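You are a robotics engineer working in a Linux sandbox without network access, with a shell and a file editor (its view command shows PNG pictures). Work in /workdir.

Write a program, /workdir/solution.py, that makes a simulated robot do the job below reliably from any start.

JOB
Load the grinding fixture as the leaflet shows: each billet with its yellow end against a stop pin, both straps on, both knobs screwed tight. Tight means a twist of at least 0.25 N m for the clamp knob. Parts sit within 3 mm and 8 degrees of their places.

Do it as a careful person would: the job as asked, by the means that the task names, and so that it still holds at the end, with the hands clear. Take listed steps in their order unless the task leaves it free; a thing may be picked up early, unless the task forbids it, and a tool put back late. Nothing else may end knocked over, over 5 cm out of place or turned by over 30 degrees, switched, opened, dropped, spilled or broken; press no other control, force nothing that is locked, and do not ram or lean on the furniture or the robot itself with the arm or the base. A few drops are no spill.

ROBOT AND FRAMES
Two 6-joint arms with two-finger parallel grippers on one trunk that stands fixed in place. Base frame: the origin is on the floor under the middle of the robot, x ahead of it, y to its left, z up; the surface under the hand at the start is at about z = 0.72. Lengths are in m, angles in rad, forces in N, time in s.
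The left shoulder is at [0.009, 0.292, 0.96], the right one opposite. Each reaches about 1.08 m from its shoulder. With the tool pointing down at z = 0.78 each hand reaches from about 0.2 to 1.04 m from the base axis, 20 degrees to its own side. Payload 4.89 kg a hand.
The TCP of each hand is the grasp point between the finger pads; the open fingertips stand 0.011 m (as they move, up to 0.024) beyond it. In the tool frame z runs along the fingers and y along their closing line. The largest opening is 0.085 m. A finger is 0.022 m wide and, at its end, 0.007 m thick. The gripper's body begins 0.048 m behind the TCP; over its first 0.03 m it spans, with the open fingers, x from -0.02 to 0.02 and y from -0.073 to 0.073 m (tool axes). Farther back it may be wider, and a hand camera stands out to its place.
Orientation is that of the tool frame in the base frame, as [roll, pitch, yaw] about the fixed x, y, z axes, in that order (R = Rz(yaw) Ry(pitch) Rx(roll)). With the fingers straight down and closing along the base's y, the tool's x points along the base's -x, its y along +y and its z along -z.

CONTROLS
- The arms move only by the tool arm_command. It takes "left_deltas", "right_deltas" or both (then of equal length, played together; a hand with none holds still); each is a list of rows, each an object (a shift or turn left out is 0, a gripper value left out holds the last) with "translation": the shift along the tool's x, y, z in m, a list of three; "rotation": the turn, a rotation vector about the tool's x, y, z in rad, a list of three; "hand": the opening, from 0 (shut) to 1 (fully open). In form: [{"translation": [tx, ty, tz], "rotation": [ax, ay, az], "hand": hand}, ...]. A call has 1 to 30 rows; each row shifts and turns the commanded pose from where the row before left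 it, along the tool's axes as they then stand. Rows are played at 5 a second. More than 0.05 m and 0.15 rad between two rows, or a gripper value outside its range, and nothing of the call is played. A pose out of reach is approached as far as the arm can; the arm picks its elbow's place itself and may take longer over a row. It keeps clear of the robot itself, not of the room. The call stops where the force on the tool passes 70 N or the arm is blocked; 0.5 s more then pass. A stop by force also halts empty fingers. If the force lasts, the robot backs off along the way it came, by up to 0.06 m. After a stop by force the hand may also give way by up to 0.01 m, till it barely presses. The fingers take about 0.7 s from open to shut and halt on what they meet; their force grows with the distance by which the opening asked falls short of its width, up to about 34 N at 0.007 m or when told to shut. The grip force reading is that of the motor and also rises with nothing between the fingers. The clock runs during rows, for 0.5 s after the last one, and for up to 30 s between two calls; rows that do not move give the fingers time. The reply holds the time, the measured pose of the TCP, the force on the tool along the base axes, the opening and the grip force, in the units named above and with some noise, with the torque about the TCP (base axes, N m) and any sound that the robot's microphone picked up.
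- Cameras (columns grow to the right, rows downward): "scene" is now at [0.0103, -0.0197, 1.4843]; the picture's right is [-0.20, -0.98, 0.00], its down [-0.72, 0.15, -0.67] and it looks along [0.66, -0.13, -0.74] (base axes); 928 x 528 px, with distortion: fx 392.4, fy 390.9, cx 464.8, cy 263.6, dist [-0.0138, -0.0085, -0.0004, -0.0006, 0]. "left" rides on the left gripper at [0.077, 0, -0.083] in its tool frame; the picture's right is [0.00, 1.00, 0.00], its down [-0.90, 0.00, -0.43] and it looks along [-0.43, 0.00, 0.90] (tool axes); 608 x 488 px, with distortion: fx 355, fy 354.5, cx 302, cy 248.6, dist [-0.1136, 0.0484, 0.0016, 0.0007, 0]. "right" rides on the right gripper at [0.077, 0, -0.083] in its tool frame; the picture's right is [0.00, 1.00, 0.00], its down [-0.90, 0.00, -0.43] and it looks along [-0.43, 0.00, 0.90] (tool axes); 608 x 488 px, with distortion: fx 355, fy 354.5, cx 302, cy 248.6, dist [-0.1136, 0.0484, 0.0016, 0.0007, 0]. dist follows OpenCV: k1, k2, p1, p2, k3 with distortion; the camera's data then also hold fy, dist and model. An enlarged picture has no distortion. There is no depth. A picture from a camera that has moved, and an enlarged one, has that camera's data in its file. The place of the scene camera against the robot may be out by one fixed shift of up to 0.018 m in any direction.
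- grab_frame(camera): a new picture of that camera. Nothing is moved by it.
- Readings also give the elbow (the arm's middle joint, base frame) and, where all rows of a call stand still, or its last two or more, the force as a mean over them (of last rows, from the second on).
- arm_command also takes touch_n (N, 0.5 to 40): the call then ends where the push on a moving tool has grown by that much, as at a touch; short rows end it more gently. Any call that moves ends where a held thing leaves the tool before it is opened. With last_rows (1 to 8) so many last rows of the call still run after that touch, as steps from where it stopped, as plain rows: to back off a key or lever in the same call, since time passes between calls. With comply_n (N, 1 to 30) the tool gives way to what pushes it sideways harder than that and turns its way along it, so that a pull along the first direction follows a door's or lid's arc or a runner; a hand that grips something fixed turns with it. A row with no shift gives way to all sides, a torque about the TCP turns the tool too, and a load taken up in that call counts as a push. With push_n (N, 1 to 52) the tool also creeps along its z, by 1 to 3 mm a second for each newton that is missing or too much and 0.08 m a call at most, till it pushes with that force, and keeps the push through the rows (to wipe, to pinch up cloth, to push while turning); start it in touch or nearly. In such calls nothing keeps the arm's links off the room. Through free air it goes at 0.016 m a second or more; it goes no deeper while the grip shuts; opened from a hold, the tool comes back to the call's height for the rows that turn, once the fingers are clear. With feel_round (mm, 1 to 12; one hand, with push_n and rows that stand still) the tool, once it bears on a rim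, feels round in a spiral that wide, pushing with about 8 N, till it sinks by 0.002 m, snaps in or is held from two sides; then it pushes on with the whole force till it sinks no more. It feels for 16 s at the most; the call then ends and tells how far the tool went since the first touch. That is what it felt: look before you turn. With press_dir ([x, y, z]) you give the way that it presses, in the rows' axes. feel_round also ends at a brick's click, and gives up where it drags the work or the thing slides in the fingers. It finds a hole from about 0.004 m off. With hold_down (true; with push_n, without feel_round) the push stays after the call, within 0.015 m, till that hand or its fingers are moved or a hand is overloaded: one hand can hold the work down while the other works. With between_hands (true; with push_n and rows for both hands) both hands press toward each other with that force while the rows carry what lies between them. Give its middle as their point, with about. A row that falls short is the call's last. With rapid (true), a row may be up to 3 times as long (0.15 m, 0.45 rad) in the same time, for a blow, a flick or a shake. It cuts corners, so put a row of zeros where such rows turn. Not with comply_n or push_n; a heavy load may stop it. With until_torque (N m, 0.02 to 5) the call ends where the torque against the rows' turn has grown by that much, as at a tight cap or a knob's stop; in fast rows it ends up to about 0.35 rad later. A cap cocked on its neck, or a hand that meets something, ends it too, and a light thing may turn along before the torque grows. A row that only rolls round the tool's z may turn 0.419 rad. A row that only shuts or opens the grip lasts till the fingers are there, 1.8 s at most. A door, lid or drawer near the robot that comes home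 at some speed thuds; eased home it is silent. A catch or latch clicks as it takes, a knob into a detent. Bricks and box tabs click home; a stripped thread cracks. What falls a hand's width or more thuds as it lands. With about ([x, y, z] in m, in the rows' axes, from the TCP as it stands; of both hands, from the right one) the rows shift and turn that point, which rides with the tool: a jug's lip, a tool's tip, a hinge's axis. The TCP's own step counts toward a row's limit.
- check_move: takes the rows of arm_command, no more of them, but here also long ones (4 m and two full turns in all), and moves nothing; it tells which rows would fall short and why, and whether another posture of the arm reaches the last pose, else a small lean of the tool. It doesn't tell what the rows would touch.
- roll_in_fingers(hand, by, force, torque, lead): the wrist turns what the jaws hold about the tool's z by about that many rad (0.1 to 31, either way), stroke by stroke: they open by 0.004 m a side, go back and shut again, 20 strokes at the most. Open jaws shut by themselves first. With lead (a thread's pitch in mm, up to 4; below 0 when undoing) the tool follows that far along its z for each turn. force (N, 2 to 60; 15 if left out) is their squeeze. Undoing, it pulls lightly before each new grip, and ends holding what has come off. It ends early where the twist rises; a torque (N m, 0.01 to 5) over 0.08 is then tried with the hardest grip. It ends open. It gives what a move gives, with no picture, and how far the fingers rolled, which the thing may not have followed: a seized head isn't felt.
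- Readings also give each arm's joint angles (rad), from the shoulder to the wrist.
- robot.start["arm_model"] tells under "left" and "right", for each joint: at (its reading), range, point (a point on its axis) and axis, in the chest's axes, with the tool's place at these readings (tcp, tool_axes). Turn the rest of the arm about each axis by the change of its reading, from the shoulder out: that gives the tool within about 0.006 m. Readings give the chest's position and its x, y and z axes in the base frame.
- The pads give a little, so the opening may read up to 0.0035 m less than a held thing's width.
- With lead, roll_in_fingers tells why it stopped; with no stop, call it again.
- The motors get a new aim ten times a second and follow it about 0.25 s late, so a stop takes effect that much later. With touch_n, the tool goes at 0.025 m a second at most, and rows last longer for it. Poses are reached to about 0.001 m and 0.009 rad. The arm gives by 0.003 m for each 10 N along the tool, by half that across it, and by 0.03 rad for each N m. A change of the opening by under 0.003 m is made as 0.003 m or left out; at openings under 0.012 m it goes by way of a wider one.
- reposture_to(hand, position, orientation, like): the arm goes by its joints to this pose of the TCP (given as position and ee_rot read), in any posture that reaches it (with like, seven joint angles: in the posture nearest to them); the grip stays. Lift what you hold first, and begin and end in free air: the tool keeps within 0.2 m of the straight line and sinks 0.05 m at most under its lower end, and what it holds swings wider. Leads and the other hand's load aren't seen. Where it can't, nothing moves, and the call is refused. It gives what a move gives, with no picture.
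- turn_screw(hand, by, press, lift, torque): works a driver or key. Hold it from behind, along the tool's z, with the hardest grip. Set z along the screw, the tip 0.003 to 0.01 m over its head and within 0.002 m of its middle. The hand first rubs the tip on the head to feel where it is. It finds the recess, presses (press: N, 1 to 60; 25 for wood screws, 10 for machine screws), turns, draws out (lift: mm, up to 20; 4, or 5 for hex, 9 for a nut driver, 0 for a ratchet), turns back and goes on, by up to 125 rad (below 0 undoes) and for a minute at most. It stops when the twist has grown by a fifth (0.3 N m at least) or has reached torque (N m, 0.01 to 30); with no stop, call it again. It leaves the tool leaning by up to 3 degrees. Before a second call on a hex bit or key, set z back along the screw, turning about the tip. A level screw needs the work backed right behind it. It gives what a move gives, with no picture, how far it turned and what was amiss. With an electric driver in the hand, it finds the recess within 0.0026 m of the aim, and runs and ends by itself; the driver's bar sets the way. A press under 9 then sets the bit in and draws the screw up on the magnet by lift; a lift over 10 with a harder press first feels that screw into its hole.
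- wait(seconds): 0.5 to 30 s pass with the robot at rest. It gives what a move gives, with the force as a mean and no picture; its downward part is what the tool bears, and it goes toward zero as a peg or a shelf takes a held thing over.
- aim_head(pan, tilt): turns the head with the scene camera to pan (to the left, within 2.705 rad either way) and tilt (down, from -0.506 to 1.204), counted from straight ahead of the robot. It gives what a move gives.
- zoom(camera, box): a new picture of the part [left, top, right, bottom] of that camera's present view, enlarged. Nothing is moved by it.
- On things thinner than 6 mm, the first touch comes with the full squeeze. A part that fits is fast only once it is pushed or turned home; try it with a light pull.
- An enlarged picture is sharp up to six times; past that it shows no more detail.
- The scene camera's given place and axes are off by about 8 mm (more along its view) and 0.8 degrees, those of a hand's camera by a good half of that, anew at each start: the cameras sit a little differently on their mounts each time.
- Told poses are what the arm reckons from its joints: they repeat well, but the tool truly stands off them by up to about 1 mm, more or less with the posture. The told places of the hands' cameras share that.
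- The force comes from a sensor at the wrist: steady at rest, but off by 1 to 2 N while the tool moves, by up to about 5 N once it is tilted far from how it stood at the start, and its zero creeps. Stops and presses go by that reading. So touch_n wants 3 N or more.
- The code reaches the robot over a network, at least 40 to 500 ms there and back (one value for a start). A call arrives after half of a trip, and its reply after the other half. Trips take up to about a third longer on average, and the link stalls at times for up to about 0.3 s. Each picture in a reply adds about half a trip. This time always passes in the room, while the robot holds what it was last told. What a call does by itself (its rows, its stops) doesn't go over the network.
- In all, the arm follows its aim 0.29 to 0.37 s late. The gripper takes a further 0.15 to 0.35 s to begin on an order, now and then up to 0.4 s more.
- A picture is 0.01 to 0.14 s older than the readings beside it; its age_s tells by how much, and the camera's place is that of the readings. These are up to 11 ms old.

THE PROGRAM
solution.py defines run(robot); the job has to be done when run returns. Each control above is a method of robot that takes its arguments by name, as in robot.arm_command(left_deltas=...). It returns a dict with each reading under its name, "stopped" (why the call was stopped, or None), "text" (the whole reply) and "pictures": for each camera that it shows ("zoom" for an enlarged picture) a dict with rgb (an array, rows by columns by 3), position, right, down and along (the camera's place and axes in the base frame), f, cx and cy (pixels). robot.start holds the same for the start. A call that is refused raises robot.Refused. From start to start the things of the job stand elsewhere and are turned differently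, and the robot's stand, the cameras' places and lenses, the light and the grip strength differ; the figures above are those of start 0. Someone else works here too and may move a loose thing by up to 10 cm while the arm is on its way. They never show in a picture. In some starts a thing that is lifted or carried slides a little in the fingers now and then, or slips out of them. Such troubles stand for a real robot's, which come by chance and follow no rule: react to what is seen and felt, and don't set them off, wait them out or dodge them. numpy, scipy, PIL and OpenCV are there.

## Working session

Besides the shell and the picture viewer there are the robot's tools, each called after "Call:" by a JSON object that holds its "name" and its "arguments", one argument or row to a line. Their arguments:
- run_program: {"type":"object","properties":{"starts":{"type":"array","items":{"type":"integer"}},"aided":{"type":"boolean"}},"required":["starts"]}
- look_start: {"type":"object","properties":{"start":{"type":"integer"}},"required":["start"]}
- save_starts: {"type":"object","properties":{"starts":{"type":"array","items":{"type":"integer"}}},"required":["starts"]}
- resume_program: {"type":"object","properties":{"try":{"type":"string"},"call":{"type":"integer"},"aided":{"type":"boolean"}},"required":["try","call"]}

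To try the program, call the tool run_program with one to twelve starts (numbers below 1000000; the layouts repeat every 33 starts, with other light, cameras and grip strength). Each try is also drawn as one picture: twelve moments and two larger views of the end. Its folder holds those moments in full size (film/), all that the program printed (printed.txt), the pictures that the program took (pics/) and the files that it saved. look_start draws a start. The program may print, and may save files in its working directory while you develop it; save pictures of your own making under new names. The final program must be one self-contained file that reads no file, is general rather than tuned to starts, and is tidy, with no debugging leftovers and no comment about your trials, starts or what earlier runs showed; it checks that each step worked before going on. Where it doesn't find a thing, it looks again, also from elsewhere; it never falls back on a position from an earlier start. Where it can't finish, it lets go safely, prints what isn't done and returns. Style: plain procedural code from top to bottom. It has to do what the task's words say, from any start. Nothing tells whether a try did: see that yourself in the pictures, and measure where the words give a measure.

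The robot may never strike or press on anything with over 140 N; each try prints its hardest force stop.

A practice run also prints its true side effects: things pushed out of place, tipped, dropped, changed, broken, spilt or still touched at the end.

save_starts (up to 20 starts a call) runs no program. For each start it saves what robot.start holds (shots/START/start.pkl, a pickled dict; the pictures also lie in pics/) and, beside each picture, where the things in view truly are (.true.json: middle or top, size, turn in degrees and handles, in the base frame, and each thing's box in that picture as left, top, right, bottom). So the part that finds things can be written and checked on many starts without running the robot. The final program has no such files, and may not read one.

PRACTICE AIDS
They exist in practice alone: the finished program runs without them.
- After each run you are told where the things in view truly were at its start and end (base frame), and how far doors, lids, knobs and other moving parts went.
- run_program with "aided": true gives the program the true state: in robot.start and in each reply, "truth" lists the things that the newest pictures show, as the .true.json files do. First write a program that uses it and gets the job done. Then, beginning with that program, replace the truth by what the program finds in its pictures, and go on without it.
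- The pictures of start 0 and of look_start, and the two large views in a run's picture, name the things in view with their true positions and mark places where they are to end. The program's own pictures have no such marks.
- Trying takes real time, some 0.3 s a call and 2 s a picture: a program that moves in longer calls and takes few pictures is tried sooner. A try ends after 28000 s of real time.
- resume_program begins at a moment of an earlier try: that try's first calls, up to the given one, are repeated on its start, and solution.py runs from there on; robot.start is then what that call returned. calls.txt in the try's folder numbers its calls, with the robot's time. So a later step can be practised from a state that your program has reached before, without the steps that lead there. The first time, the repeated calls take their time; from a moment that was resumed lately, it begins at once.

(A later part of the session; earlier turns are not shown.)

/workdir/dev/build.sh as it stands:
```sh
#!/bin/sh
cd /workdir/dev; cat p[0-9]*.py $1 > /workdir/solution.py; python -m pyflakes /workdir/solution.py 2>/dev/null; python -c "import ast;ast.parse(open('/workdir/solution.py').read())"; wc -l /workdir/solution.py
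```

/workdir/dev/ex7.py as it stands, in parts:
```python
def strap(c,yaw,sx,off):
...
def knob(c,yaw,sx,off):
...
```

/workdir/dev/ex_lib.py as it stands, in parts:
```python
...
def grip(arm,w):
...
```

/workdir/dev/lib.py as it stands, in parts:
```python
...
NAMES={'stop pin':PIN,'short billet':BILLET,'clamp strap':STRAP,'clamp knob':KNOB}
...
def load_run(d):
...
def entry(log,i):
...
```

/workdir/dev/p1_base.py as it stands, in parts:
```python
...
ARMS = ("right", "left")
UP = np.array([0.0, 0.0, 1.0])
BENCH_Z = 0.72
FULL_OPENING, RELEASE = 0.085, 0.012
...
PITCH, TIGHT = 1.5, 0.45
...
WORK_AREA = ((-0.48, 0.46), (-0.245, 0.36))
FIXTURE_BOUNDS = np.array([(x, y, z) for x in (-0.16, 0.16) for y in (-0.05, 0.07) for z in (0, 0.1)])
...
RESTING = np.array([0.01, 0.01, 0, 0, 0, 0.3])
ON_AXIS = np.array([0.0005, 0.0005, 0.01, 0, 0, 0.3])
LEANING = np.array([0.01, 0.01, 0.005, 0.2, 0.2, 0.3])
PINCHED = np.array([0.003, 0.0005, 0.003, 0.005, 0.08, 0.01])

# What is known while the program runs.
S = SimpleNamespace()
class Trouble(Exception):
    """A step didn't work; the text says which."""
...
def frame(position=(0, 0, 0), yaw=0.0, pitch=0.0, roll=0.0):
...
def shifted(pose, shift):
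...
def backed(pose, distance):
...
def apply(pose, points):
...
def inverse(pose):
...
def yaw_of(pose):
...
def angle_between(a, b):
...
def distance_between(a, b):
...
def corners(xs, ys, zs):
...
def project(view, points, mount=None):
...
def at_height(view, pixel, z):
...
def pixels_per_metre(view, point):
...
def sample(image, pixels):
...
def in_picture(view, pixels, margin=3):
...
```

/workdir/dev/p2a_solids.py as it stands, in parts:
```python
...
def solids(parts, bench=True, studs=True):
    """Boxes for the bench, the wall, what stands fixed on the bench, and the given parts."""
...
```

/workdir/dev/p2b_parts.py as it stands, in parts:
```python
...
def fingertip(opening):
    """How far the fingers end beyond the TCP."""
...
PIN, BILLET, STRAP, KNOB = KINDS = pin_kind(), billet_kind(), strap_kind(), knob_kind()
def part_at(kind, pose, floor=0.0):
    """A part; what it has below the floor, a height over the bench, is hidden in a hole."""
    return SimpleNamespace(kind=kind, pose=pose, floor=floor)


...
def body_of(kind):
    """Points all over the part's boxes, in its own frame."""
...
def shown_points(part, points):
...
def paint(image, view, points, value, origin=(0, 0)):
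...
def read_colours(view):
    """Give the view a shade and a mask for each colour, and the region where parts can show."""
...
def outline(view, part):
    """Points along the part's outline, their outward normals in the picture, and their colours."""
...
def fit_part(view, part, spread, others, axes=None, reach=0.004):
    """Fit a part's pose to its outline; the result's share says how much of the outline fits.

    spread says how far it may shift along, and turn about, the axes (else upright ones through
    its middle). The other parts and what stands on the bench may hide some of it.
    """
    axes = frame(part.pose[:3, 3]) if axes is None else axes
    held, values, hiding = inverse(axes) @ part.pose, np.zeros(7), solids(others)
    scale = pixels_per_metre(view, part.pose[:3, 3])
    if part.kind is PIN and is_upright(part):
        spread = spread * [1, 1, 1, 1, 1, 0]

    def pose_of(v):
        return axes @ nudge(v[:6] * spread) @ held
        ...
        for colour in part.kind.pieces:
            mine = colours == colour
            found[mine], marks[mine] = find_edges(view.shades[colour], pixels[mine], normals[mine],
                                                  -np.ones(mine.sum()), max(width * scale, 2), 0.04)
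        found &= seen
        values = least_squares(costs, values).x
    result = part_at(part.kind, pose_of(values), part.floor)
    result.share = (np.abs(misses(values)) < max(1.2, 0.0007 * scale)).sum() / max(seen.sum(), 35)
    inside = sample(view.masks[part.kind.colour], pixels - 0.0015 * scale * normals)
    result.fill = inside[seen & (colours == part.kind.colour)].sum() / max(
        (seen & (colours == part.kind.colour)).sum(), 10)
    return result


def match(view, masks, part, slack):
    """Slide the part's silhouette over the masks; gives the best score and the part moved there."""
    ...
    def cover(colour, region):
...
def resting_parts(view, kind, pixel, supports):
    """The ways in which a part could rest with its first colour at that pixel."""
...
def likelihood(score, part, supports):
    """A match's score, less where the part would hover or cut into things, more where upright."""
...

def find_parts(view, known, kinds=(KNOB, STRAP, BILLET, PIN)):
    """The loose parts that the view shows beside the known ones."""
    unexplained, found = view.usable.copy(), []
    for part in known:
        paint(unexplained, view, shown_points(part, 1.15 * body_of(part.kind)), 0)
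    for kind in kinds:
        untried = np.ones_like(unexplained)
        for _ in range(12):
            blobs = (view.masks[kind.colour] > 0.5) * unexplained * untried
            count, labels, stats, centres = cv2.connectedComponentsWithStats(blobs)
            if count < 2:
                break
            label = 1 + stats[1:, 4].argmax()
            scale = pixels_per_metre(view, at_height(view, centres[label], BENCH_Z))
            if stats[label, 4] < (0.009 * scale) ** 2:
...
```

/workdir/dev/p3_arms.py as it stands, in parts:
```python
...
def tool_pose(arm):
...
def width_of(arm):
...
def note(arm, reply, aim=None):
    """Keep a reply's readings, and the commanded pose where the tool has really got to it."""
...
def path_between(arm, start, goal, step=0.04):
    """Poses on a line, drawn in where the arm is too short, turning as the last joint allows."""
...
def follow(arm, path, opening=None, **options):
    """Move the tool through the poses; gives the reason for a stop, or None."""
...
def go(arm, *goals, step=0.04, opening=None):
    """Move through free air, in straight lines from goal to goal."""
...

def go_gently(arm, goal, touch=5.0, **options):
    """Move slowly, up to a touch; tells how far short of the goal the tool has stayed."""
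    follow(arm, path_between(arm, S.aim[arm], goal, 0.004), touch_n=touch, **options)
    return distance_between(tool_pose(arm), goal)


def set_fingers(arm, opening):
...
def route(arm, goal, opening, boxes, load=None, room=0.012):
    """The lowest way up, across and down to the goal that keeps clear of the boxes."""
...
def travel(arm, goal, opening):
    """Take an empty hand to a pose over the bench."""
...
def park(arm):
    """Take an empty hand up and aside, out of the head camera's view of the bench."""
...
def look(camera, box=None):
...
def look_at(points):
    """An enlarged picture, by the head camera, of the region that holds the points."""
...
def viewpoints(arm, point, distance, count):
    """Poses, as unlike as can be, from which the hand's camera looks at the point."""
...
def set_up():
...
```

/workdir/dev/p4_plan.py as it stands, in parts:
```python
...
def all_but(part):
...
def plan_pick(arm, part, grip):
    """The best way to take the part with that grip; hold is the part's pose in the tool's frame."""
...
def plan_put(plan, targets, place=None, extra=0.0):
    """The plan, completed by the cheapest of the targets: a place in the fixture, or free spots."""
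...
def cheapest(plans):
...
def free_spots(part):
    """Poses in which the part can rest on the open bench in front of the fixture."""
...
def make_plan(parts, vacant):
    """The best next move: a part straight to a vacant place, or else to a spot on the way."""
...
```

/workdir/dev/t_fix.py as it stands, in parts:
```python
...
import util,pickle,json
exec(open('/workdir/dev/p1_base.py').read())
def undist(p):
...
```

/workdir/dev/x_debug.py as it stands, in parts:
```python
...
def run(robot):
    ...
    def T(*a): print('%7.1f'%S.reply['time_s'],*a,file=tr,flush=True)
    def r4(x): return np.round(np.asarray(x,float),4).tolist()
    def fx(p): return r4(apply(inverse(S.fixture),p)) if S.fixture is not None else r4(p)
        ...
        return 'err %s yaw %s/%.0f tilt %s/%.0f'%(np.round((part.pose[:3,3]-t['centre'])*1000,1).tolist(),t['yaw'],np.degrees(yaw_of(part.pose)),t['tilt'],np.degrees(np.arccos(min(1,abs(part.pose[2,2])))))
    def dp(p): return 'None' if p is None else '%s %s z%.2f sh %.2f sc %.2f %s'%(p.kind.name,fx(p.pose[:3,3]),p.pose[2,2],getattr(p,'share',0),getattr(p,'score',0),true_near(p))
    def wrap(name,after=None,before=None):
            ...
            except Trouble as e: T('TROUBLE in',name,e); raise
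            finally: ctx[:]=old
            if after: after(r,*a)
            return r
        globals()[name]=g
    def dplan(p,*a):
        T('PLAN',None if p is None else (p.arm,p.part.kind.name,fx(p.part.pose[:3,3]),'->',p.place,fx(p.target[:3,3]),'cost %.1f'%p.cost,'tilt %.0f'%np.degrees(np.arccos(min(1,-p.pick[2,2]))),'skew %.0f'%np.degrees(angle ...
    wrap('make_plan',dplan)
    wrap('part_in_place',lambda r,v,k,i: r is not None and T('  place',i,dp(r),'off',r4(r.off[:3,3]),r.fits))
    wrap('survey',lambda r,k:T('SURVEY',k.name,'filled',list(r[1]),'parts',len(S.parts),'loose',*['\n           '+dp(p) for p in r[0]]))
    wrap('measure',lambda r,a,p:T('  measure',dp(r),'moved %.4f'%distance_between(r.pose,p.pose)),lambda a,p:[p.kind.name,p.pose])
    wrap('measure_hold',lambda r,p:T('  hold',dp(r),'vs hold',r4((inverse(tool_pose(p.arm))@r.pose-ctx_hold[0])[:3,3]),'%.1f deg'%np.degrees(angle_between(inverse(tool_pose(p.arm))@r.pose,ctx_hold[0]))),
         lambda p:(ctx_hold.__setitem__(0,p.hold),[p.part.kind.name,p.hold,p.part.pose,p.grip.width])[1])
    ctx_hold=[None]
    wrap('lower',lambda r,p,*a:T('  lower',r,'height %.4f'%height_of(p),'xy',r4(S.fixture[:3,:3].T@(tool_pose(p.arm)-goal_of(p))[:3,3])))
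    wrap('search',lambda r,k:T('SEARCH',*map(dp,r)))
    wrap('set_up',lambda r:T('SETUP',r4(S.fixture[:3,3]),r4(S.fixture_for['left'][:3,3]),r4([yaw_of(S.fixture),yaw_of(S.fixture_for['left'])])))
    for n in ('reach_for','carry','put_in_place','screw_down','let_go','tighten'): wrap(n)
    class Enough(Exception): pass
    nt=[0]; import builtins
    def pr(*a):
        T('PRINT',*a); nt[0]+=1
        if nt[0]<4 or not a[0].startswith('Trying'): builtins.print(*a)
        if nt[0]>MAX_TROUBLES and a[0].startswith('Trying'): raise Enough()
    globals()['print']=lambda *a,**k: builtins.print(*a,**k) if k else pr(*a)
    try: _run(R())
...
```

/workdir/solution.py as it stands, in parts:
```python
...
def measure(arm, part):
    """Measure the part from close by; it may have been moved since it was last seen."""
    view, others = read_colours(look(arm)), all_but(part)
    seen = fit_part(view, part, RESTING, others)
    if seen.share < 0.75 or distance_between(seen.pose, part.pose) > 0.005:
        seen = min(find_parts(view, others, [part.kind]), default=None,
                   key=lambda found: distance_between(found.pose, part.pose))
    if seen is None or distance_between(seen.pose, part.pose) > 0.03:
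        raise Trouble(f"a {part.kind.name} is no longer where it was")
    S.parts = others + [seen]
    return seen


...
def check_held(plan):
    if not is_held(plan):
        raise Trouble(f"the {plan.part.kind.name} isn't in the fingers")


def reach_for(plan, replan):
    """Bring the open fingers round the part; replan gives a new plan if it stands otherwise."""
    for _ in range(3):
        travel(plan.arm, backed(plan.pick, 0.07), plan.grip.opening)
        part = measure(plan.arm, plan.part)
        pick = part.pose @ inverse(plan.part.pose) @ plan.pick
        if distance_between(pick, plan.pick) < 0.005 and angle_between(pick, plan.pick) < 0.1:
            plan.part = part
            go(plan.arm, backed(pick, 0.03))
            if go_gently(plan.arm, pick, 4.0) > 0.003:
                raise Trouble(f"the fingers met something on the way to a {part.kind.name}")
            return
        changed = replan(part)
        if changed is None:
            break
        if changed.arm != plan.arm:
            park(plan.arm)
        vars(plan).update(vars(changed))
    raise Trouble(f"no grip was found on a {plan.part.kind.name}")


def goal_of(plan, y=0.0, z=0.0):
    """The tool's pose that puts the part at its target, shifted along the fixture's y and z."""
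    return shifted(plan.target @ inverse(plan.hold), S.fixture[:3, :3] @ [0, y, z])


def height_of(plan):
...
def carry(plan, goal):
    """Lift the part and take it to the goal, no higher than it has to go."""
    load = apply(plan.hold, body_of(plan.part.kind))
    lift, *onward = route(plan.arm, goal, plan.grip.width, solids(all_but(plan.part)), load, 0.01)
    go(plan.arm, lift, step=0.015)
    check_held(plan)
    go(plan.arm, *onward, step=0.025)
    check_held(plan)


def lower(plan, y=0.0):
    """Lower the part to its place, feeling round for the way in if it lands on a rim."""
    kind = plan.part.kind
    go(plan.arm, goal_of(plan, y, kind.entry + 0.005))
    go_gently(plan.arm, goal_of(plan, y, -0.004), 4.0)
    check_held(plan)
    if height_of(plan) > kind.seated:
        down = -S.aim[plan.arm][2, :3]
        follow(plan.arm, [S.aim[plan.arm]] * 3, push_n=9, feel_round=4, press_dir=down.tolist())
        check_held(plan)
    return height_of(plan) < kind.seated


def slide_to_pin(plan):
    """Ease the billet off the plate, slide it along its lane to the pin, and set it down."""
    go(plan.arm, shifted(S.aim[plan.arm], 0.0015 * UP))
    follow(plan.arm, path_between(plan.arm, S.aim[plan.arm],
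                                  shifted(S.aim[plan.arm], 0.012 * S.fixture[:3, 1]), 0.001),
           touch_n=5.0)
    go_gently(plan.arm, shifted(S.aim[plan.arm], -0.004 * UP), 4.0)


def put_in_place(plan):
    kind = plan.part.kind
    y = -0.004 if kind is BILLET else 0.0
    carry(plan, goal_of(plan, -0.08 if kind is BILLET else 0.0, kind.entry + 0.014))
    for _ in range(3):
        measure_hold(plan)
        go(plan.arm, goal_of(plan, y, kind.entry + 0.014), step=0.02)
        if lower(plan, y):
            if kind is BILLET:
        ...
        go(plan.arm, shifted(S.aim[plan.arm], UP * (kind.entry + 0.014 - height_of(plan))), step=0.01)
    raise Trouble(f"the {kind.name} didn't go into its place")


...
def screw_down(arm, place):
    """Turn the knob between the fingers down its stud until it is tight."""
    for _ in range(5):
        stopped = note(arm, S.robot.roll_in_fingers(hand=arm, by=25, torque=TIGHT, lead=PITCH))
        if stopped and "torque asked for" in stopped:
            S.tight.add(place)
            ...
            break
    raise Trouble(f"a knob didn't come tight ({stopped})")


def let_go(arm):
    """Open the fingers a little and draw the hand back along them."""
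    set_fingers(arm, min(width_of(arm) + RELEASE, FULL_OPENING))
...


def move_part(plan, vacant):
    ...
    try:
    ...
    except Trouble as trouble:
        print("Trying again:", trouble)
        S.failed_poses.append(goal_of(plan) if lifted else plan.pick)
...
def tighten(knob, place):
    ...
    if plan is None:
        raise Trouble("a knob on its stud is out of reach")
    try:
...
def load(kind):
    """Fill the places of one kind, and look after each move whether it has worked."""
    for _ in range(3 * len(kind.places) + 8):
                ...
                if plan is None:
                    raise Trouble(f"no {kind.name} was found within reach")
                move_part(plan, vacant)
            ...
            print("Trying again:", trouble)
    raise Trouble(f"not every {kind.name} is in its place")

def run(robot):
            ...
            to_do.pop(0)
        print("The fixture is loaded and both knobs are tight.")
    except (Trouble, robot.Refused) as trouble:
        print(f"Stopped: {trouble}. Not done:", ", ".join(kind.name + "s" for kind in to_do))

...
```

View /tmp/a.png

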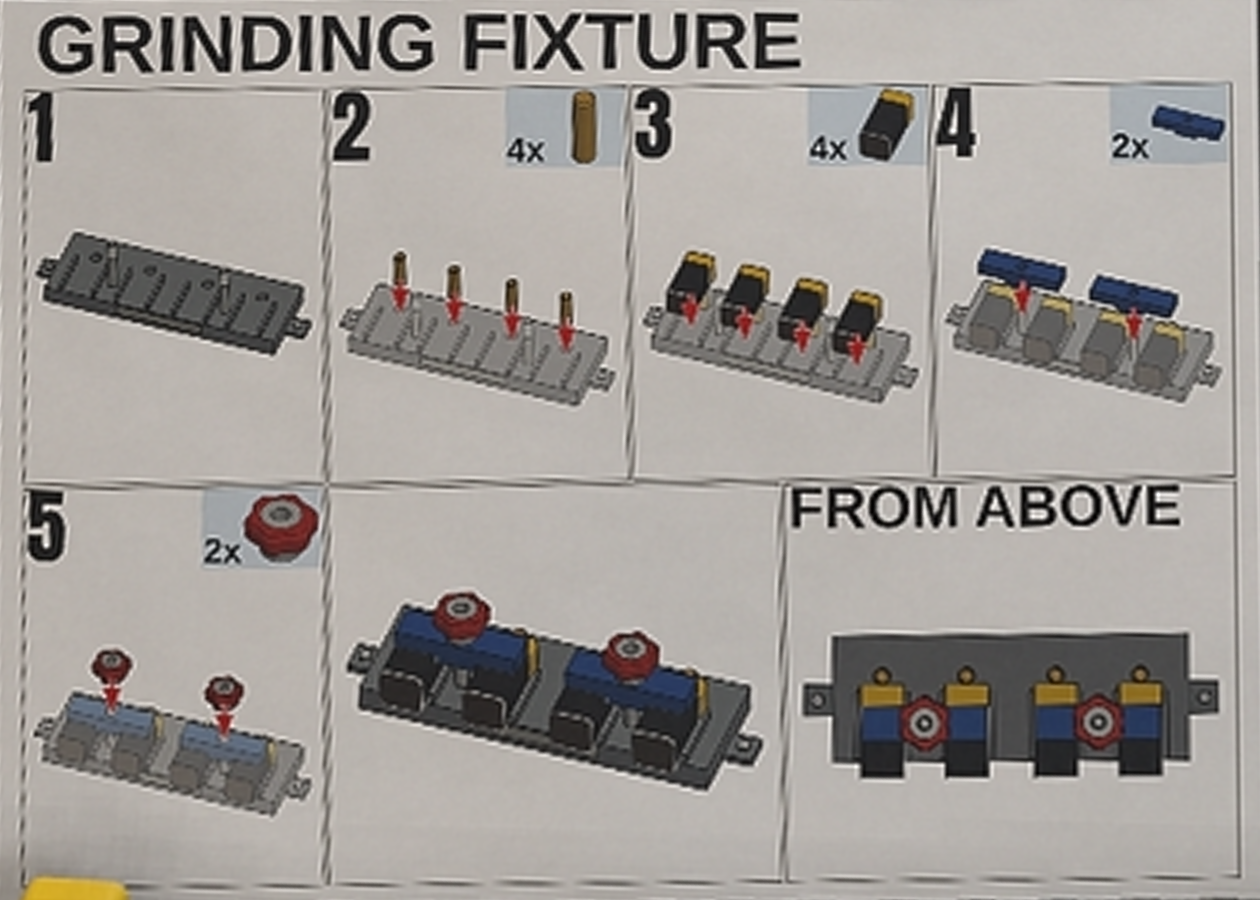

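```bash
cd /workdir/dev; cp p5_job.py /tmp/p5_old.py; cat > p5_job.py <<'E'


# ---------------------------------------------------------------- keeping track of the parts

def known(kind):
    return [part for part in S.parts if part.kind is kind]


def loose(kind):
    return [part for part in known(kind) if part.place is None]


def check_places(view, kind):
    """Add to the known parts those that the view shows in, or nearly in, the places of that kind."""
    homes = [part_at(kind, S.fixture_for.get(view.camera, S.fixture) @ pose, kind.floor)
             for pose in kind.places]
    for place, home in enumerate(homes):
        if any(distance_between(part.pose, home.pose) < 0.03 for part in known(kind)):
            continue
        others = S.placed + homes[:place] + homes[place + 1:]
        if kind is PIN or kind is KNOB:
            part = fit_part(view, home, ON_AXIS, others, reach=0.008)
        else:
            part = max((fit_part(view, part_at(kind, home.pose @ frame([0, y, 0])), RESTING, others)
                        for y in (0, -0.007, -0.014)), key=evidence)
        if evidence(part) > 0.58:
            off = inverse(home.pose) @ part.pose
            if (np.hypot(*off[:2, 3]) < kind.play and -0.012 < off[2, 3] < 0.003
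                    and (kind is KNOB or abs(yaw_of(off)) < 0.12)):
                part.place = place
            S.parts.append(part)


def search(kind):
    """Look with the hand cameras for parts that are still missing, first in the fixture."""
    for x, y in ((0, 0.03), (0, 0.12), (0.25, 0.1), (-0.25, 0.1), (0, -0.12), (0.3, -0.12),
                 (-0.3, -0.12), (0.3, 0.28), (-0.3, 0.28)):
        for arm in ARMS if x >= 0 else ARMS[::-1]:
            for pose in viewpoints(arm, apply(S.fixture, [x, y, 0]), 0.32, 2):
                if len(known(kind)) < len(kind.places):
                    travel(arm, pose, FULL_OPENING)
                    view = read_colours(look(arm))
                    check_places(view, kind)
                    S.parts += [part for part in find_parts(view, S.parts, [kind])
                                if evidence(part) > 0.7]
            park(arm)
        if loose(kind):
            return


def survey(kind, closely):
    """Find out where all parts are; closely, those of that kind are sought with the hands."""
    for arm in ARMS:
        park(arm)
    S.parts = list(S.placed)
    check_places(read_colours(look_at(apply(S.fixture, FIXTURE_BOUNDS))), kind)
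    view = read_colours(look_at(apply(S.fixture, corners(*WORK_AREA, [0]))))
    S.parts += find_parts(view, S.parts, KINDS[kind.step:][::-1])
    if closely:
        S.parts = [part for part in S.parts if part.kind is not kind or part.place is not None]
    if len(known(kind)) < len(kind.places):
        search(kind)


def measure(arm, part):
    """Measure the part from close by; it may have been moved since it was last seen."""
    view, others = read_colours(look(arm)), all_but(part)
    fits = [fit_part(view, part, RESTING, others)]
    if fits[0].share < 0.75 or distance_between(fits[0].pose, part.pose) > 0.005:
        fits += [found for found in find_parts(view, others, [part.kind])
                 if distance_between(found.pose, part.pose) < 0.03]
    seen = max(fits, key=evidence)
    if evidence(seen) < 0.6:
        raise Trouble(f"a {part.kind.name} is no longer where it was")
    S.parts = others + [seen]
    return seen


def measure_hold(plan):
    """Look at the part in the fingers, where it may have slid; tells whether it has slid far."""
    view = read_colours(look(plan.arm))
    pads = backed(view.tool, 0.01 - fingertip(plan.grip.width))
    expected, fits = view.tool @ plan.hold, []
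    for drop, swing in SLIDES:
        slid = pads @ frame([0, 0, drop], pitch=swing) @ inverse(pads) @ expected
        fits.append(fit_part(view, part_at(plan.part.kind, slid), PINCHED, all_but(plan.part), pads))
        if fits[-1].share > 0.7:
            break
    seen = max(fits, key=evidence)
    shift, turn = distance_between(seen.pose, expected), angle_between(seen.pose, expected)
    if seen.share < 0.6 or (shift < 0.0012 and turn < 0.05):
        return False
    plan.hold = inverse(view.tool) @ seen.pose
    return shift > 0.01 or turn > 0.2


# ---------------------------------------------------------------- handling one part

def is_held(plan):
    return abs(width_of(plan.arm) - plan.grip.width) < 0.004


def check_held(plan):
    if not is_held(plan):
        raise Trouble(f"the {plan.part.kind.name} isn't in the fingers")


def reach_for(plan, replan):
    """Bring the open fingers round the part; replan gives a new plan if it stands otherwise."""
    for _ in range(3):
        travel(plan.arm, backed(plan.pick, 0.07), plan.grip.opening)
        part = measure(plan.arm, plan.part)
        pick = part.pose @ inverse(plan.part.pose) @ plan.pick
        if distance_between(pick, plan.pick) < 0.005 and angle_between(pick, plan.pick) < 0.1:
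            plan.part = part
            go(plan.arm, backed(pick, 0.03))
            if go_gently(plan.arm, pick) > 0.003:
                raise Trouble(f"the fingers met something on the way to a {part.kind.name}")
            return
        changed = replan(part)
        if changed is None:
            break
        if changed.arm != plan.arm:
            park(plan.arm)
        vars(plan).update(vars(changed))
    raise Trouble(f"no grip was found on a {plan.part.kind.name}")


def goal_of(plan, y=0.0, z=0.0):
    """The tool's pose that puts the part at its target, shifted along the fixture's y and z."""
    return shifted(plan.target @ inverse(plan.hold), S.fixture[:3, :3] @ [0, y, z])


def offset_of(plan):
    """How far the part is from its target, along the fixture's axes."""
    return (tool_pose(plan.arm) - goal_of(plan))[:3, 3] @ S.fixture[:3, :3]


def carry(plan, goal):
    """Lift the part and take it to the goal, no higher than it has to go."""
    load = apply(plan.hold, body_of(plan.part.kind))
    lift, *onward = route(plan.arm, goal, plan.grip.width, solids(all_but(plan.part)), load, 0.01)
    go(plan.arm, lift, step=0.015)
    check_held(plan)
    go(plan.arm, *onward, step=0.025)
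    check_held(plan)


def lower(plan, y, feel):
    """Lower the part to its place, feeling round for the way in if it lands on a rim."""
    kind = plan.part.kind
    go(plan.arm, goal_of(plan, y, kind.entry + 0.005))
    go_gently(plan.arm, goal_of(plan, y, -0.004))
    check_held(plan)
    if offset_of(plan)[2] > kind.seated:
        down = -S.aim[plan.arm][2, :3]
        follow(plan.arm, [S.aim[plan.arm]] * 3, push_n=9, feel_round=feel, press_dir=down.tolist())
        check_held(plan)
    return offset_of(plan)[2] < kind.seated


def slide_to_pin(plan):
    """Ease the billet off the plate, slide it along its lane to the pin, and set it down."""
    go(plan.arm, shifted(S.aim[plan.arm], 0.0015 * UP))
    for touch in (5.0, 14.0):
        beyond = shifted(S.aim[plan.arm], (0.008 - offset_of(plan)[1]) * S.fixture[:3, 1])
        go_gently(plan.arm, beyond, touch, step=0.001)
        if offset_of(plan)[1] > -0.002:
            break
    go_gently(plan.arm, shifted(S.aim[plan.arm], -0.004 * UP))


def put_in_place(plan):
    """Billets come in from the front, between the studs; the other parts come from above."""
    kind = plan.part.kind
    y, above = -0.004 if kind is BILLET else 0.0, kind.entry + 0.014
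    carry(plan, goal_of(plan, -0.08 if kind is BILLET else 0.0, above))
    for feel in (4, 5, 6):
        if measure_hold(plan):
            raise Trouble(f"the {kind.name} has slid in the fingers")
        if go_gently(plan.arm, goal_of(plan, y, above), 7.0) > 0.004:
            raise Trouble(f"the {kind.name} met something on the way to its place")
        if lower(plan, y, feel):
            if kind is BILLET:
                slide_to_pin(plan)
            return
        go(plan.arm, shifted(S.aim[plan.arm], UP * (above - offset_of(plan)[2])), step=0.01)
    raise Trouble(f"the {kind.name} didn't go into its place")


def put_on_bench(plan):
    carry(plan, goal_of(plan, z=0.02))
    measure_hold(plan)
    go(plan.arm, goal_of(plan, z=0.01))
    go_gently(plan.arm, goal_of(plan, z=-0.015))


def set_aside(plan):
    """Set the part in the fingers down on a free spot, or failing that on what lies below it."""
    spots = free_spots(plan.part)
    way = np.linalg.norm(spots[:, :3, 3] - tool_pose(plan.arm)[:3, 3], axis=1)
    aside = plan_put(plan, spots, None, way)
    try:
        if aside.cost < np.inf:
            put_on_bench(aside)
            return
    except Trouble as trouble:
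        print("Setting it down here:", trouble)
    if is_held(plan):
        go_gently(plan.arm, shifted(S.aim[plan.arm], UP * (BENCH_Z - S.aim[plan.arm][2, 3])))


def screw_down(arm, place):
    """Turn the knob between the fingers down its stud until it is tight."""
    if place in S.tight:
        S.tight.remove(place)
        note(arm, S.robot.roll_in_fingers(hand=arm, by=-7, lead=-PITCH))
    for _ in range(5):
        stopped = note(arm, S.robot.roll_in_fingers(hand=arm, by=25, torque=TIGHT, lead=PITCH))
        if stopped and "torque asked for" in stopped:
            S.tight.add(place)
            return
        if stopped:
            break
    raise Trouble(f"a knob didn't come tight ({stopped})")


def let_go(arm):
    """Open the fingers a little and draw the hand back along them."""
    set_fingers(arm, min(width_of(arm) + RELEASE, FULL_OPENING))
    go(arm, backed(S.aim[arm], 0.045), step=0.015)


def move_part(plan, vacant):
    """Carry out the plan. A part that won't go where it should is set down on the bench."""
    lifted = False
    try:
        reach_for(plan, lambda part: make_plan([part], vacant))
        set_fingers(plan.arm, 0.0)
        check_held(plan)
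        lifted = True
        (put_on_bench if plan.place is None else put_in_place)(plan)
        lifted = False
        if plan.part.kind is KNOB and plan.place is not None:
            screw_down(plan.arm, plan.place)
    except Trouble:
        S.failed_poses.append(goal_of(plan) if lifted else plan.pick)
        if lifted and is_held(plan):
            set_aside(plan)
        raise
    finally:
        let_go(plan.arm)


def is_tight(knob):
    """A tight knob has taken the twist, and has come down its thread to the strap."""
    return knob.place in S.tight and knob.pose[2, 3] < BENCH_Z + KNOB.places[0][2, 3] - 0.006


def tighten(knob):
    """Take hold again of a knob that is on its stud; one that jammed is first turned back."""
    def replan(part):
        return cheapest(plan_pick(arm, part, grip) for arm in ARMS for grip in KNOB.grips
                        if grip.seats)

    plan = replan(knob)
    if plan is None:
        raise Trouble("a knob on its stud is out of reach")
    try:
        reach_for(plan, replan)
        screw_down(plan.arm, knob.place)
    finally:
        let_go(plan.arm)


# ---------------------------------------------------------------- the job

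def load(kind):
    """Fill the places of one kind, and look after each move whether it has worked."""
    failures = 0
    for _ in range(3 * len(kind.places) + 10):
        try:
            survey(kind, closely=failures % 3 == 2)
            filled = {part.place: part for part in known(kind) if part.place is not None}
            vacant = [place for place in range(len(kind.places)) if place not in filled]
            slack = [part for part in filled.values() if kind is KNOB and not is_tight(part)]
            if slack:
                tighten(slack[0])
            elif vacant:
                plan = make_plan(loose(kind), vacant)
                if plan is None:
                    raise Trouble(f"no {kind.name} was found within reach")
                move_part(plan, vacant)
            else:
                S.placed += filled.values()
                return
            failures = 0
        except Trouble as trouble:
            print("Trying again:", trouble)
            failures += 1
    raise Trouble(f"not every {kind.name} is in its place")


def run(robot):
    S.robot, S.reply, S.fixture, S.fixture_for = robot, robot.start, None, {}
    S.aim = {arm: tool_pose(arm) for arm in ARMS}
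    S.mount = {camera: np.zeros(6) for camera in ARMS + ("scene",)}
    S.parts, S.placed, S.failed_poses, S.tight = [], [], [], set()
    to_do = list(KINDS)
    try:
        set_up()
        while to_do:
            load(to_do[0])
            to_do.pop(0)
        print("The fixture is loaded and both knobs are tight.")
    except (Trouble, robot.Refused) as trouble:
        print(f"Stopped: {trouble}. Not done:", ", ".join(kind.name + "s" for kind in to_do))
E
python - <<'E'
def sub(f,a,b):
    s=open(f).read(); assert s.count(a)==1,(f,a,s.count(a)); open(f,'w').write(s.replace(a,b))
sub('p2b_parts.py','''    """A part; what it has below the floor, a height over the bench, is hidden in a hole."""
    return SimpleNamespace(kind=kind, pose=pose, floor=floor)''','''    """A part; what it has below the floor, a height over the bench, is hidden in a hole."""
    return SimpleNamespace(kind=kind, pose=pose, floor=floor, place=None)''')
sub('p2b_parts.py','''    inside = sample(view.masks[part.kind.colour], pixels - 0.0015 * scale * normals)
    result.fill = inside[seen & (colours == part.kind.colour)].sum() / max(
        (seen & (colours == part.kind.colour)).sum(), 10)
    return result
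''','''    inside = (pixels - 0.0015 * scale * normals)[seen & (colours == part.kind.colour)]
    result.fill = sample(view.masks[part.kind.colour], inside).sum() / max(len(inside), 10)
    return result


def evidence(part):
    """How much speaks for a fitted part, from 0 to 1."""
    return (part.share + part.fill) / 2
''')
sub('p2b_parts.py','''    """Fit a part's pose to its outline; the result's share says how much of the outline fits.

    spread says how far it may shift along, and turn about, the axes (else upright ones through
    its middle). The other parts and what stands on the bench may hide some of it.
''','''    """Fit a part's pose to its outline.

    spread says how far it may shift along, and turn about, the axes (else upright ones through
    its middle). The other parts and what stands on the bench may hide some of it. The result's
    share says how much of the outline fits, its fill how much has the right colour inside.
''')
sub('p1_base.py','''PINCHED = np.array([0.003, 0.0005, 0.003, 0.005, 0.08, 0.01])
''','''PINCHED = np.array([0.003, 0.0005, 0.003, 0.005, 0.08, 0.01])
SLIDES = [(drop, swing) for swing in (0, -0.25, 0.25, -0.5, 0.5, -0.75, 0.75) for drop in (0, 0.007)]
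''')
sub('p3_arms.py','''def go_gently(arm, goal, touch=5.0, **options):
    """Move slowly, up to a touch; tells how far short of the goal the tool has stayed."""
    follow(arm, path_between(arm, S.aim[arm], goal, 0.004), touch_n=touch, **options)''','''def go_gently(arm, goal, touch=4.0, step=0.004):
    """Move slowly, up to a touch; tells how far short of the goal the tool has stayed."""
    follow(arm, path_between(arm, S.aim[arm], goal, step), touch_n=touch)''')
# debug wrapper
sub('x_debug.py',"""    wrap('part_in_place',lambda r,v,k,i: r is not None and T('  place',i,dp(r),'off',r4(r.off[:3,3]),r.fits))
    wrap('survey',lambda r,k:T('SURVEY',k.name,'filled',list(r[1]),'parts',len(S.parts),'loose',*['\\n           '+dp(p) for p in r[0]]))
""","""    wrap('survey',lambda r,k:T('SURVEY',k.name,'filled',[p.place for p in known(k) if p.place is not None],'parts',len(S.parts),*['\\n           %s '%p.place+dp(p) for p in known(k)]))
""")
sub('x_debug.py',"sh %.2f sc %.2f %s'%(p.kind.name,fx(p.pose[:3,3]),p.pose[2,2],getattr(p,'share',0),getattr(p,'score',0),","sh %.2f fill %.2f %s'%(p.kind.name,fx(p.pose[:3,3]),p.pose[2,2],getattr(p,'share',0),getattr(p,'fill',0),")
sub('x_debug.py',"""lambda r,p:T('  hold',dp(r),'vs hold',r4((inverse(tool_pose(p.arm))@r.pose-ctx_hold[0])[:3,3]),'%.1f deg'%np.degrees(angle_between(inverse(tool_pose(p.arm))@r.pose,ctx_hold[0]))),""",
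"""lambda r,p:T('  hold',r,dp(part_at(p.part.kind,tool_pose(p.arm)@p.hold)),'sh %.2f'%lastfit[0].share,'vs hold',r4((p.hold-ctx_hold[0])[:3,3]),'%.1f deg'%np.degrees(angle_between(p.hold,ctx_hold[0]))),""")
sub('x_debug.py',"    ctx_hold=[None]\n","    ctx_hold=[None]; lastfit=[None]; _fp=fit_part\n    def fp(*a,**k):\n        lastfit[0]=_fp(*a,**k); return lastfit[0]\n    globals()['fit_part']=fp\n")
sub('x_debug.py',"""'height %.4f'%height_of(p),'xy',r4(S.fixture[:3,:3].T@(tool_pose(p.arm)-goal_of(p))[:3,3])))""","""r4(offset_of(p))))
    wrap('slide_to_pin',lambda r,p:T('  slid',r4(offset_of(p))))""")
sub('x_debug.py',"T('SEARCH',*map(dp,r))","T('SEARCH done')")
sub('x_debug.py',"'let_go','tighten')","'let_go','tighten','set_aside')")
E
grep -n "score" p2b_parts.py | head -30; ./build.sh x_debug.py
```

```text
237:    """Slide the part's silhouette over the masks; gives the best score and the part moved there."""
255:    score = (fills.min(axis=0) + fills.mean(axis=0)) / 2
256:    score -= 0.7 * sum(cover(colour, (outside > 0.4 * rim) & (outside < rim)) for colour in colours)
257:    row, column = np.unravel_index(score.argmax(), score.shape)
260:    return score[row, column], part_at(part.kind, shifted(part.pose, moved - centre), part.floor)
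284:def likelihood(score, part, supports):
285:    """A match's score, less where the part would hover or cut into things, more where upright."""
287:    return score + 0.12 * is_upright(part) - 0.5 * (part.pose[2, 3] - BENCH_Z) - 40 * abs(gap)
312:            fits = [(score, fit_part(view, part, RESTING, known + found))
313:                    for score, part in matches[:3]]
314:            score, part = max(fits, key=lambda fit: likelihood(*fit, supports) + 0.5 * fit[1].share)
315:            if score > 0.45 and part.share < 0.75:
318:            part.score = score
319:            if score > 0.45 and part.share > 0.4:
1395 /workdir/solution.py
```

```bash
cd /workdir/dev; cat > t_find.py <<'E'
from lib import *
import collections
stat=collections.defaultdict(list); extra=[]
for run in sys.argv[1:]:
    log=load_run(run); idx=[i for i,e in enumerate(log) if e['ctx']=='survey'][1::2]
    idx=idx[::2][:9]+[i for i,e in enumerate(log) if e['ctx']=='search'][:4]
    for i in idx:
        v,tr=entry(log,i); n=len(S.placed); kind=KINDS[0 if n<4 else 1 if n<8 else 2 if n<10 else 3]
        read_colours(v); ps=find_parts(v,S.placed,KINDS[kind.step:][::-1])
        for t in tr:
            k=NAMES[t['name']]
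            if k.step<kind.step: continue
            c=np.array(t['centre']); infix=abs(fx(c)[0])<0.14 and -0.04<fx(c)[1]<0.07
            m=[p for p in ps if p.kind is k and np.linalg.norm(p.pose[:3,3]-c)<0.012]
            ps=[p for p in ps if not any(p is q for q in m[:1])]
            if v.camera!='scene' and not (in_picture(v,project(v,c),50) and sample(v.usable,project(v,c)[None])[0]): continue
            stat[k.name,bool(infix),v.camera!='scene'].append((m[0].score,evidence(m[0]),np.linalg.norm(m[0].pose[:3,3]-c)*1000) if m else (np.nan,)*3)
        extra+=[(run,i,v.camera,p.kind.name,fx(p.pose[:3,3]).round(3),'%.2f %.2f %.2f'%(p.score,p.share,p.fill)) for p in ps]
for k in sorted(stat):
    a=np.array(stat[k]); ok=a[~np.isnan(a[:,0])]; print(k,len(a),'missed',len(a)-len(ok),*( [ok.min(0).round(2),ok.max(0).round(2)] if len(ok) else []))
for e in extra: print('EXTRA',*e)
E
time python t_find.py 013_start0 013_start2 013_start4 013_start9 013_start12 013_start19
```

```text
('billet', False, False) 118 missed 0 [0.68 0.89 0.58] [0.91 1.   2.78]
('billet', True, False) 54 missed 54
('billet', True, True) 16 missed 7 [0.47 0.74 1.53] [0.74 0.93 8.93]
('knob', False, False) 104 missed 0 [0.65 1.   0.61] [0.72 1.   2.74]
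('knob', True, False) 2 missed 2
('stop pin', False, False) 38 missed 0 [0.61 0.89 0.21] [0.82 0.97 4.95]
('stop pin', True, False) 46 missed 42 [0.48 0.76 5.21] [0.61 0.79 6.61]
('stop pin', True, True) 16 missed 15 [0.85 0.98 0.9 ] [0.85 0.98 0.9 ]
('strap', False, False) 93 missed 0 [0.9  0.89 0.12] [0.96 0.99 3.69]
('strap', False, True) 2 missed 0 [0.91 0.98 1.56] [0.92 0.98 1.74]
('strap', True, False) 7 missed 7
EXTRA 013_start0 35 scene stop pin [-0.034  0.036  0.041] 0.52 0.72 0.53
EXTRA 013_start0 43 scene stop pin [0.098 0.036 0.041] 0.52 0.72 0.51
EXTRA 013_start0 43 scene stop pin [-0.034  0.036  0.041] 0.52 0.71 0.54
EXTRA 013_start0 57 scene stop pin [0.097 0.036 0.041] 0.52 0.72 0.50
EXTRA 013_start0 57 scene stop pin [-0.034  0.036  0.041] 0.52 0.71 0.53
EXTRA 013_start0 67 scene stop pin [0.098 0.036 0.041] 0.52 0.72 0.51
EXTRA 013_start0 67 scene stop pin [-0.034  0.036  0.041] 0.52 0.72 0.54
EXTRA 013_start0 44 left stop pin [0.103 0.049 0.026] 0.57 0.64 0.58
EXTRA 013_start0 44 left stop pin [0.036 0.024 0.041] 0.56 0.52 0.50
EXTRA 013_start0 44 left stop pin [-0.027  0.023  0.041] 0.57 0.60 0.54
EXTRA 013_start0 45 left stop pin [-0.242  0.046  0.021] 0.62 0.66 0.80
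EXTRA 013_start0 45 left stop pin [-0.099  0.032  0.038] 0.54 0.86 0.83
EXTRA 013_start0 45 left stop pin [-0.041  0.027  0.041] 0.53 0.56 0.54
EXTRA 013_start0 45 left stop pin [0.048 0.042 0.026] 0.64 0.74 0.66
EXTRA 013_start0 53 left stop pin [0.103 0.05  0.026] 0.57 0.61 0.57
EXTRA 013_start0 53 left stop pin [0.035 0.024 0.041] 0.56 0.42 0.45
EXTRA 013_start0 53 left stop pin [-0.027  0.024  0.041] 0.56 0.54 0.50
EXTRA 013_start0 54 left stop pin [-0.241  0.046  0.021] 0.62 0.68 0.79
EXTRA 013_start0 54 left stop pin [-0.041  0.027  0.041] 0.53 0.53 0.54
EXTRA 013_start0 54 left stop pin [0.048 0.042 0.026] 0.63 0.73 0.66
EXTRA 013_start0 54 left stop pin [0.113 0.04  0.026] 0.54 0.97 0.84
EXTRA 013_start2 24 scene stop pin [0.099 0.034 0.042] 0.53 0.69 0.55
EXTRA 013_start2 32 scene stop pin [0.099 0.034 0.042] 0.54 0.70 0.55
EXTRA 013_start2 32 scene stop pin [-0.023  0.022  0.042] 0.54 0.76 0.63
EXTRA 013_start4 24 scene stop pin [0.097 0.036 0.041] 0.53 0.69 0.56
EXTRA 013_start4 32 scene stop pin [0.097 0.036 0.041] 0.53 0.69 0.57
EXTRA 013_start4 32 scene stop pin [-0.034  0.035  0.041] 0.54 0.72 0.57
EXTRA 013_start9 24 scene stop pin [0.098 0.036 0.041] 0.50 0.70 0.48
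EXTRA 013_start9 24 scene stop pin [0.034 0.037 0.041] 0.50 0.69 0.48
EXTRA 013_start9 32 scene stop pin [-0.094  0.02   0.041] 0.51 0.67 0.49
EXTRA 013_start9 32 scene stop pin [-0.035  0.037  0.041] 0.51 0.70 0.50
EXTRA 013_start9 32 scene stop pin [0.098 0.036 0.041] 0.50 0.70 0.46
EXTRA 013_start9 32 scene stop pin [0.034 0.036 0.041] 0.49 0.69 0.45
EXTRA 013_start12 24 scene stop pin [0.034 0.035 0.041] 0.52 0.67 0.55
EXTRA 013_start12 24 scene stop pin [0.098 0.035 0.041] 0.51 0.70 0.56
EXTRA 013_start12 32 scene stop pin [-0.098  0.035  0.041] 0.55 0.68 0.59
EXTRA 013_start12 32 scene stop pin [-0.034  0.035  0.041] 0.54 0.70 0.58
EXTRA 013_start12 32 scene stop pin [0.034 0.035 0.041] 0.53 0.68 0.56
EXTRA 013_start12 32 scene stop pin [0.098 0.035 0.041] 0.52 0.71 0.56
EXTRA 013_start19 24 scene stop pin [0.097 0.036 0.041] 0.49 0.70 0.44
EXTRA 013_start19 32 scene stop pin [0.097 0.036 0.041] 0.50 0.70 0.45
EXTRA 013_start19 32 scene stop pin [-0.035  0.036  0.041] 0.46 0.70 0.44
EXTRA 013_start19 32 scene stop pin [-0.111  0.045  0.026] 0.53 0.73 0.49
real	2m25.020s
user	2m25.477s
sys	0m0.336s
```

```bash
cd /workdir/dev; python - <<'E'
def sub(f,a,b):
    s=open(f).read(); assert s.count(a)==1,(f,a,s.count(a)); open(f,'w').write(s.replace(a,b))
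s=open('p2b_parts.py').read()
i=s.index('def find_parts')
s=s[:i]+'''def explain(view, masks, part):
    """Make the masks undecided where the part is: it accounts for its colours and hides others."""
    region = np.zeros_like(view.usable)
    paint(region, view, shown_points(part, 1.15 * body_of(part.kind)), 1)
    for colour, mask in masks.items():
        mask[(region > 0) & ((mask < 0.3) | (colour in part.kind.pieces))] = 0.3


def find_parts(view, others, kinds):
    """The loose parts of those kinds that the view shows beside the others."""
    masks = {colour: np.where(view.usable, mask, np.float32(0.3))
             for colour, mask in view.masks.items()}
    for part in others:
        explain(view, masks, part)
    found = []
    for kind in kinds:
        untried = np.ones_like(view.usable)
        for _ in range(12):
            blobs = (masks[kind.colour] > 0.5) * untried
            count, labels, stats, centres = cv2.connectedComponentsWithStats(blobs)
            if count < 2:
                break
            label = 1 + stats[1:, 4].argmax()
            scale = pixels_per_metre(view, at_height(view, centres[label], BENCH_Z))
            if stats[label, 4] < (0.009 * scale) ** 2:
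                break
            supports = solids(others + found, studs=False)
            matches = [match(view, masks, part, int(stats[label, 2:4].max() / 3) + 3)
                       for part in resting_parts(view, kind, centres[label], supports)]
            matches.sort(key=lambda item: -likelihood(*item, supports))
            fits = [(score, fit_part(view, part, RESTING, others + found))
                    for score, part in matches[:4]]
            score, part = max(fits, key=lambda fit: likelihood(*fit, supports) + evidence(fit[1]))
            if score > 0.4 and part.share < 0.75:
                leaning = fit_part(view, part, LEANING, others + found)
                part = leaning if leaning.share > part.share + 0.15 else part
            part.score = score
            if score > 0.4 and evidence(part) > 0.6:
                found.append(part)
                explain(view, masks, part)
            else:
                untried[labels == label] = 0
    return found
'''
open('p2b_parts.py','w').write(s)
sub('p2b_parts.py','''    score -= 0.7 * sum(cover(colour, (outside > 0.4 * rim) & (outside < rim)) for colour in colours)
''','''    for colour in colours:
        score -= cover(colour, (outside > 0.4 * rim) & (outside < rim)) * (
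            0.7 if colour == part.kind.colour else 0.2)
''')
sub('p5_job.py',"find_parts(view, S.parts, [kind])\n","find_parts(view, S.parts, KINDS[kind.step:])\n")
sub('p5_job.py',"KINDS[kind.step:][::-1]","KINDS[kind.step:]")
sub('p2b_parts.py',"    for kind in kinds:\n        untried","    for kind in kinds[::-1]:\n        untried")
sub('t_find.py',"KINDS[kind.step:][::-1]","KINDS[kind.step:]")
sub('t_find.py',"for e in extra: print","for e in extra:\n  if not (e[3]=='stop pin' and abs(e[4][0])<0.14 and 0<e[4][1]<0.07): print")
E
time python t_find.py 013_start0 013_start2 013_start4 013_start9 013_start12 013_start19
```

```text
('billet', False, False) 118 missed 0 [0.72 0.89 0.58] [0.93 1.   2.78]
('billet', True, False) 54 missed 32 [0.4  0.83 2.21] [ 0.55  0.93 11.71]
('billet', True, True) 16 missed 4 [0.43 0.77 1.49] [0.84 0.96 8.95]
('knob', False, False) 104 missed 0 [0.65 1.   0.61] [0.72 1.   2.74]
('knob', True, False) 2 missed 2
('stop pin', False, False) 38 missed 0 [0.7  0.89 0.21] [0.82 0.97 4.95]
('stop pin', True, False) 46 missed 40 [0.48 0.63 5.16] [0.61 0.79 6.61]
('stop pin', True, True) 16 missed 14 [0.51 0.73 0.9 ] [0.85 0.98 1.41]
('strap', False, False) 93 missed 0 [0.9  0.89 0.12] [0.96 0.99 3.69]
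('strap', False, True) 2 missed 0 [0.91 0.98 1.56] [0.92 0.98 1.74]
('strap', True, False) 7 missed 0 [0.7  0.84 0.9 ] [0.78 0.92 8.77]
EXTRA 013_start0 45 left stop pin [-0.242  0.046  0.021] 0.62 0.66 0.80
EXTRA 013_start0 54 left stop pin [-0.241  0.046  0.021] 0.62 0.68 0.79
EXTRA 013_start2 46 scene billet [-0.074 -0.006  0.046] 0.44 0.41 0.84
EXTRA 013_start2 54 scene billet [-0.074 -0.006  0.046] 0.43 0.41 0.82
EXTRA 013_start2 65 scene billet [-0.013 -0.006  0.046] 0.41 0.48 0.82
EXTRA 013_start2 74 scene billet [-0.013 -0.006  0.046] 0.41 0.48 0.82
EXTRA 013_start2 84 scene billet [-0.013 -0.006  0.046] 0.41 0.48 0.82
EXTRA 013_start4 46 scene billet [0.055 0.002 0.044] 0.47 0.56 0.83
EXTRA 013_start9 66 scene knob [0.062 0.056 0.033] 0.57 0.79 0.99
EXTRA 013_start12 73 scene knob [0.064 0.045 0.041] 0.59 0.95 1.00
EXTRA 013_start19 38 scene billet [ 0.042 -0.009  0.044] 0.43 0.65 0.87
EXTRA 013_start19 45 scene billet [ 0.041 -0.01   0.045] 0.42 0.75 0.90
EXTRA 013_start19 53 scene billet [ 0.043 -0.008  0.044] 0.43 0.63 0.81
EXTRA 013_start19 53 scene billet [-0.09  -0.01   0.044] 0.40 0.75 0.84
EXTRA 013_start19 61 scene billet [-0.012 -0.004  0.044] 0.46 0.45 0.91
EXTRA 013_start19 61 scene billet [-0.09  -0.01   0.044] 0.41 0.73 0.83
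real	2m57.355s
user	2m57.882s
sys	0m0.288s
```

```bash
cd /workdir/dev; ./build.sh x_debug.py
```

```text
1405 /workdir/solution.py
```

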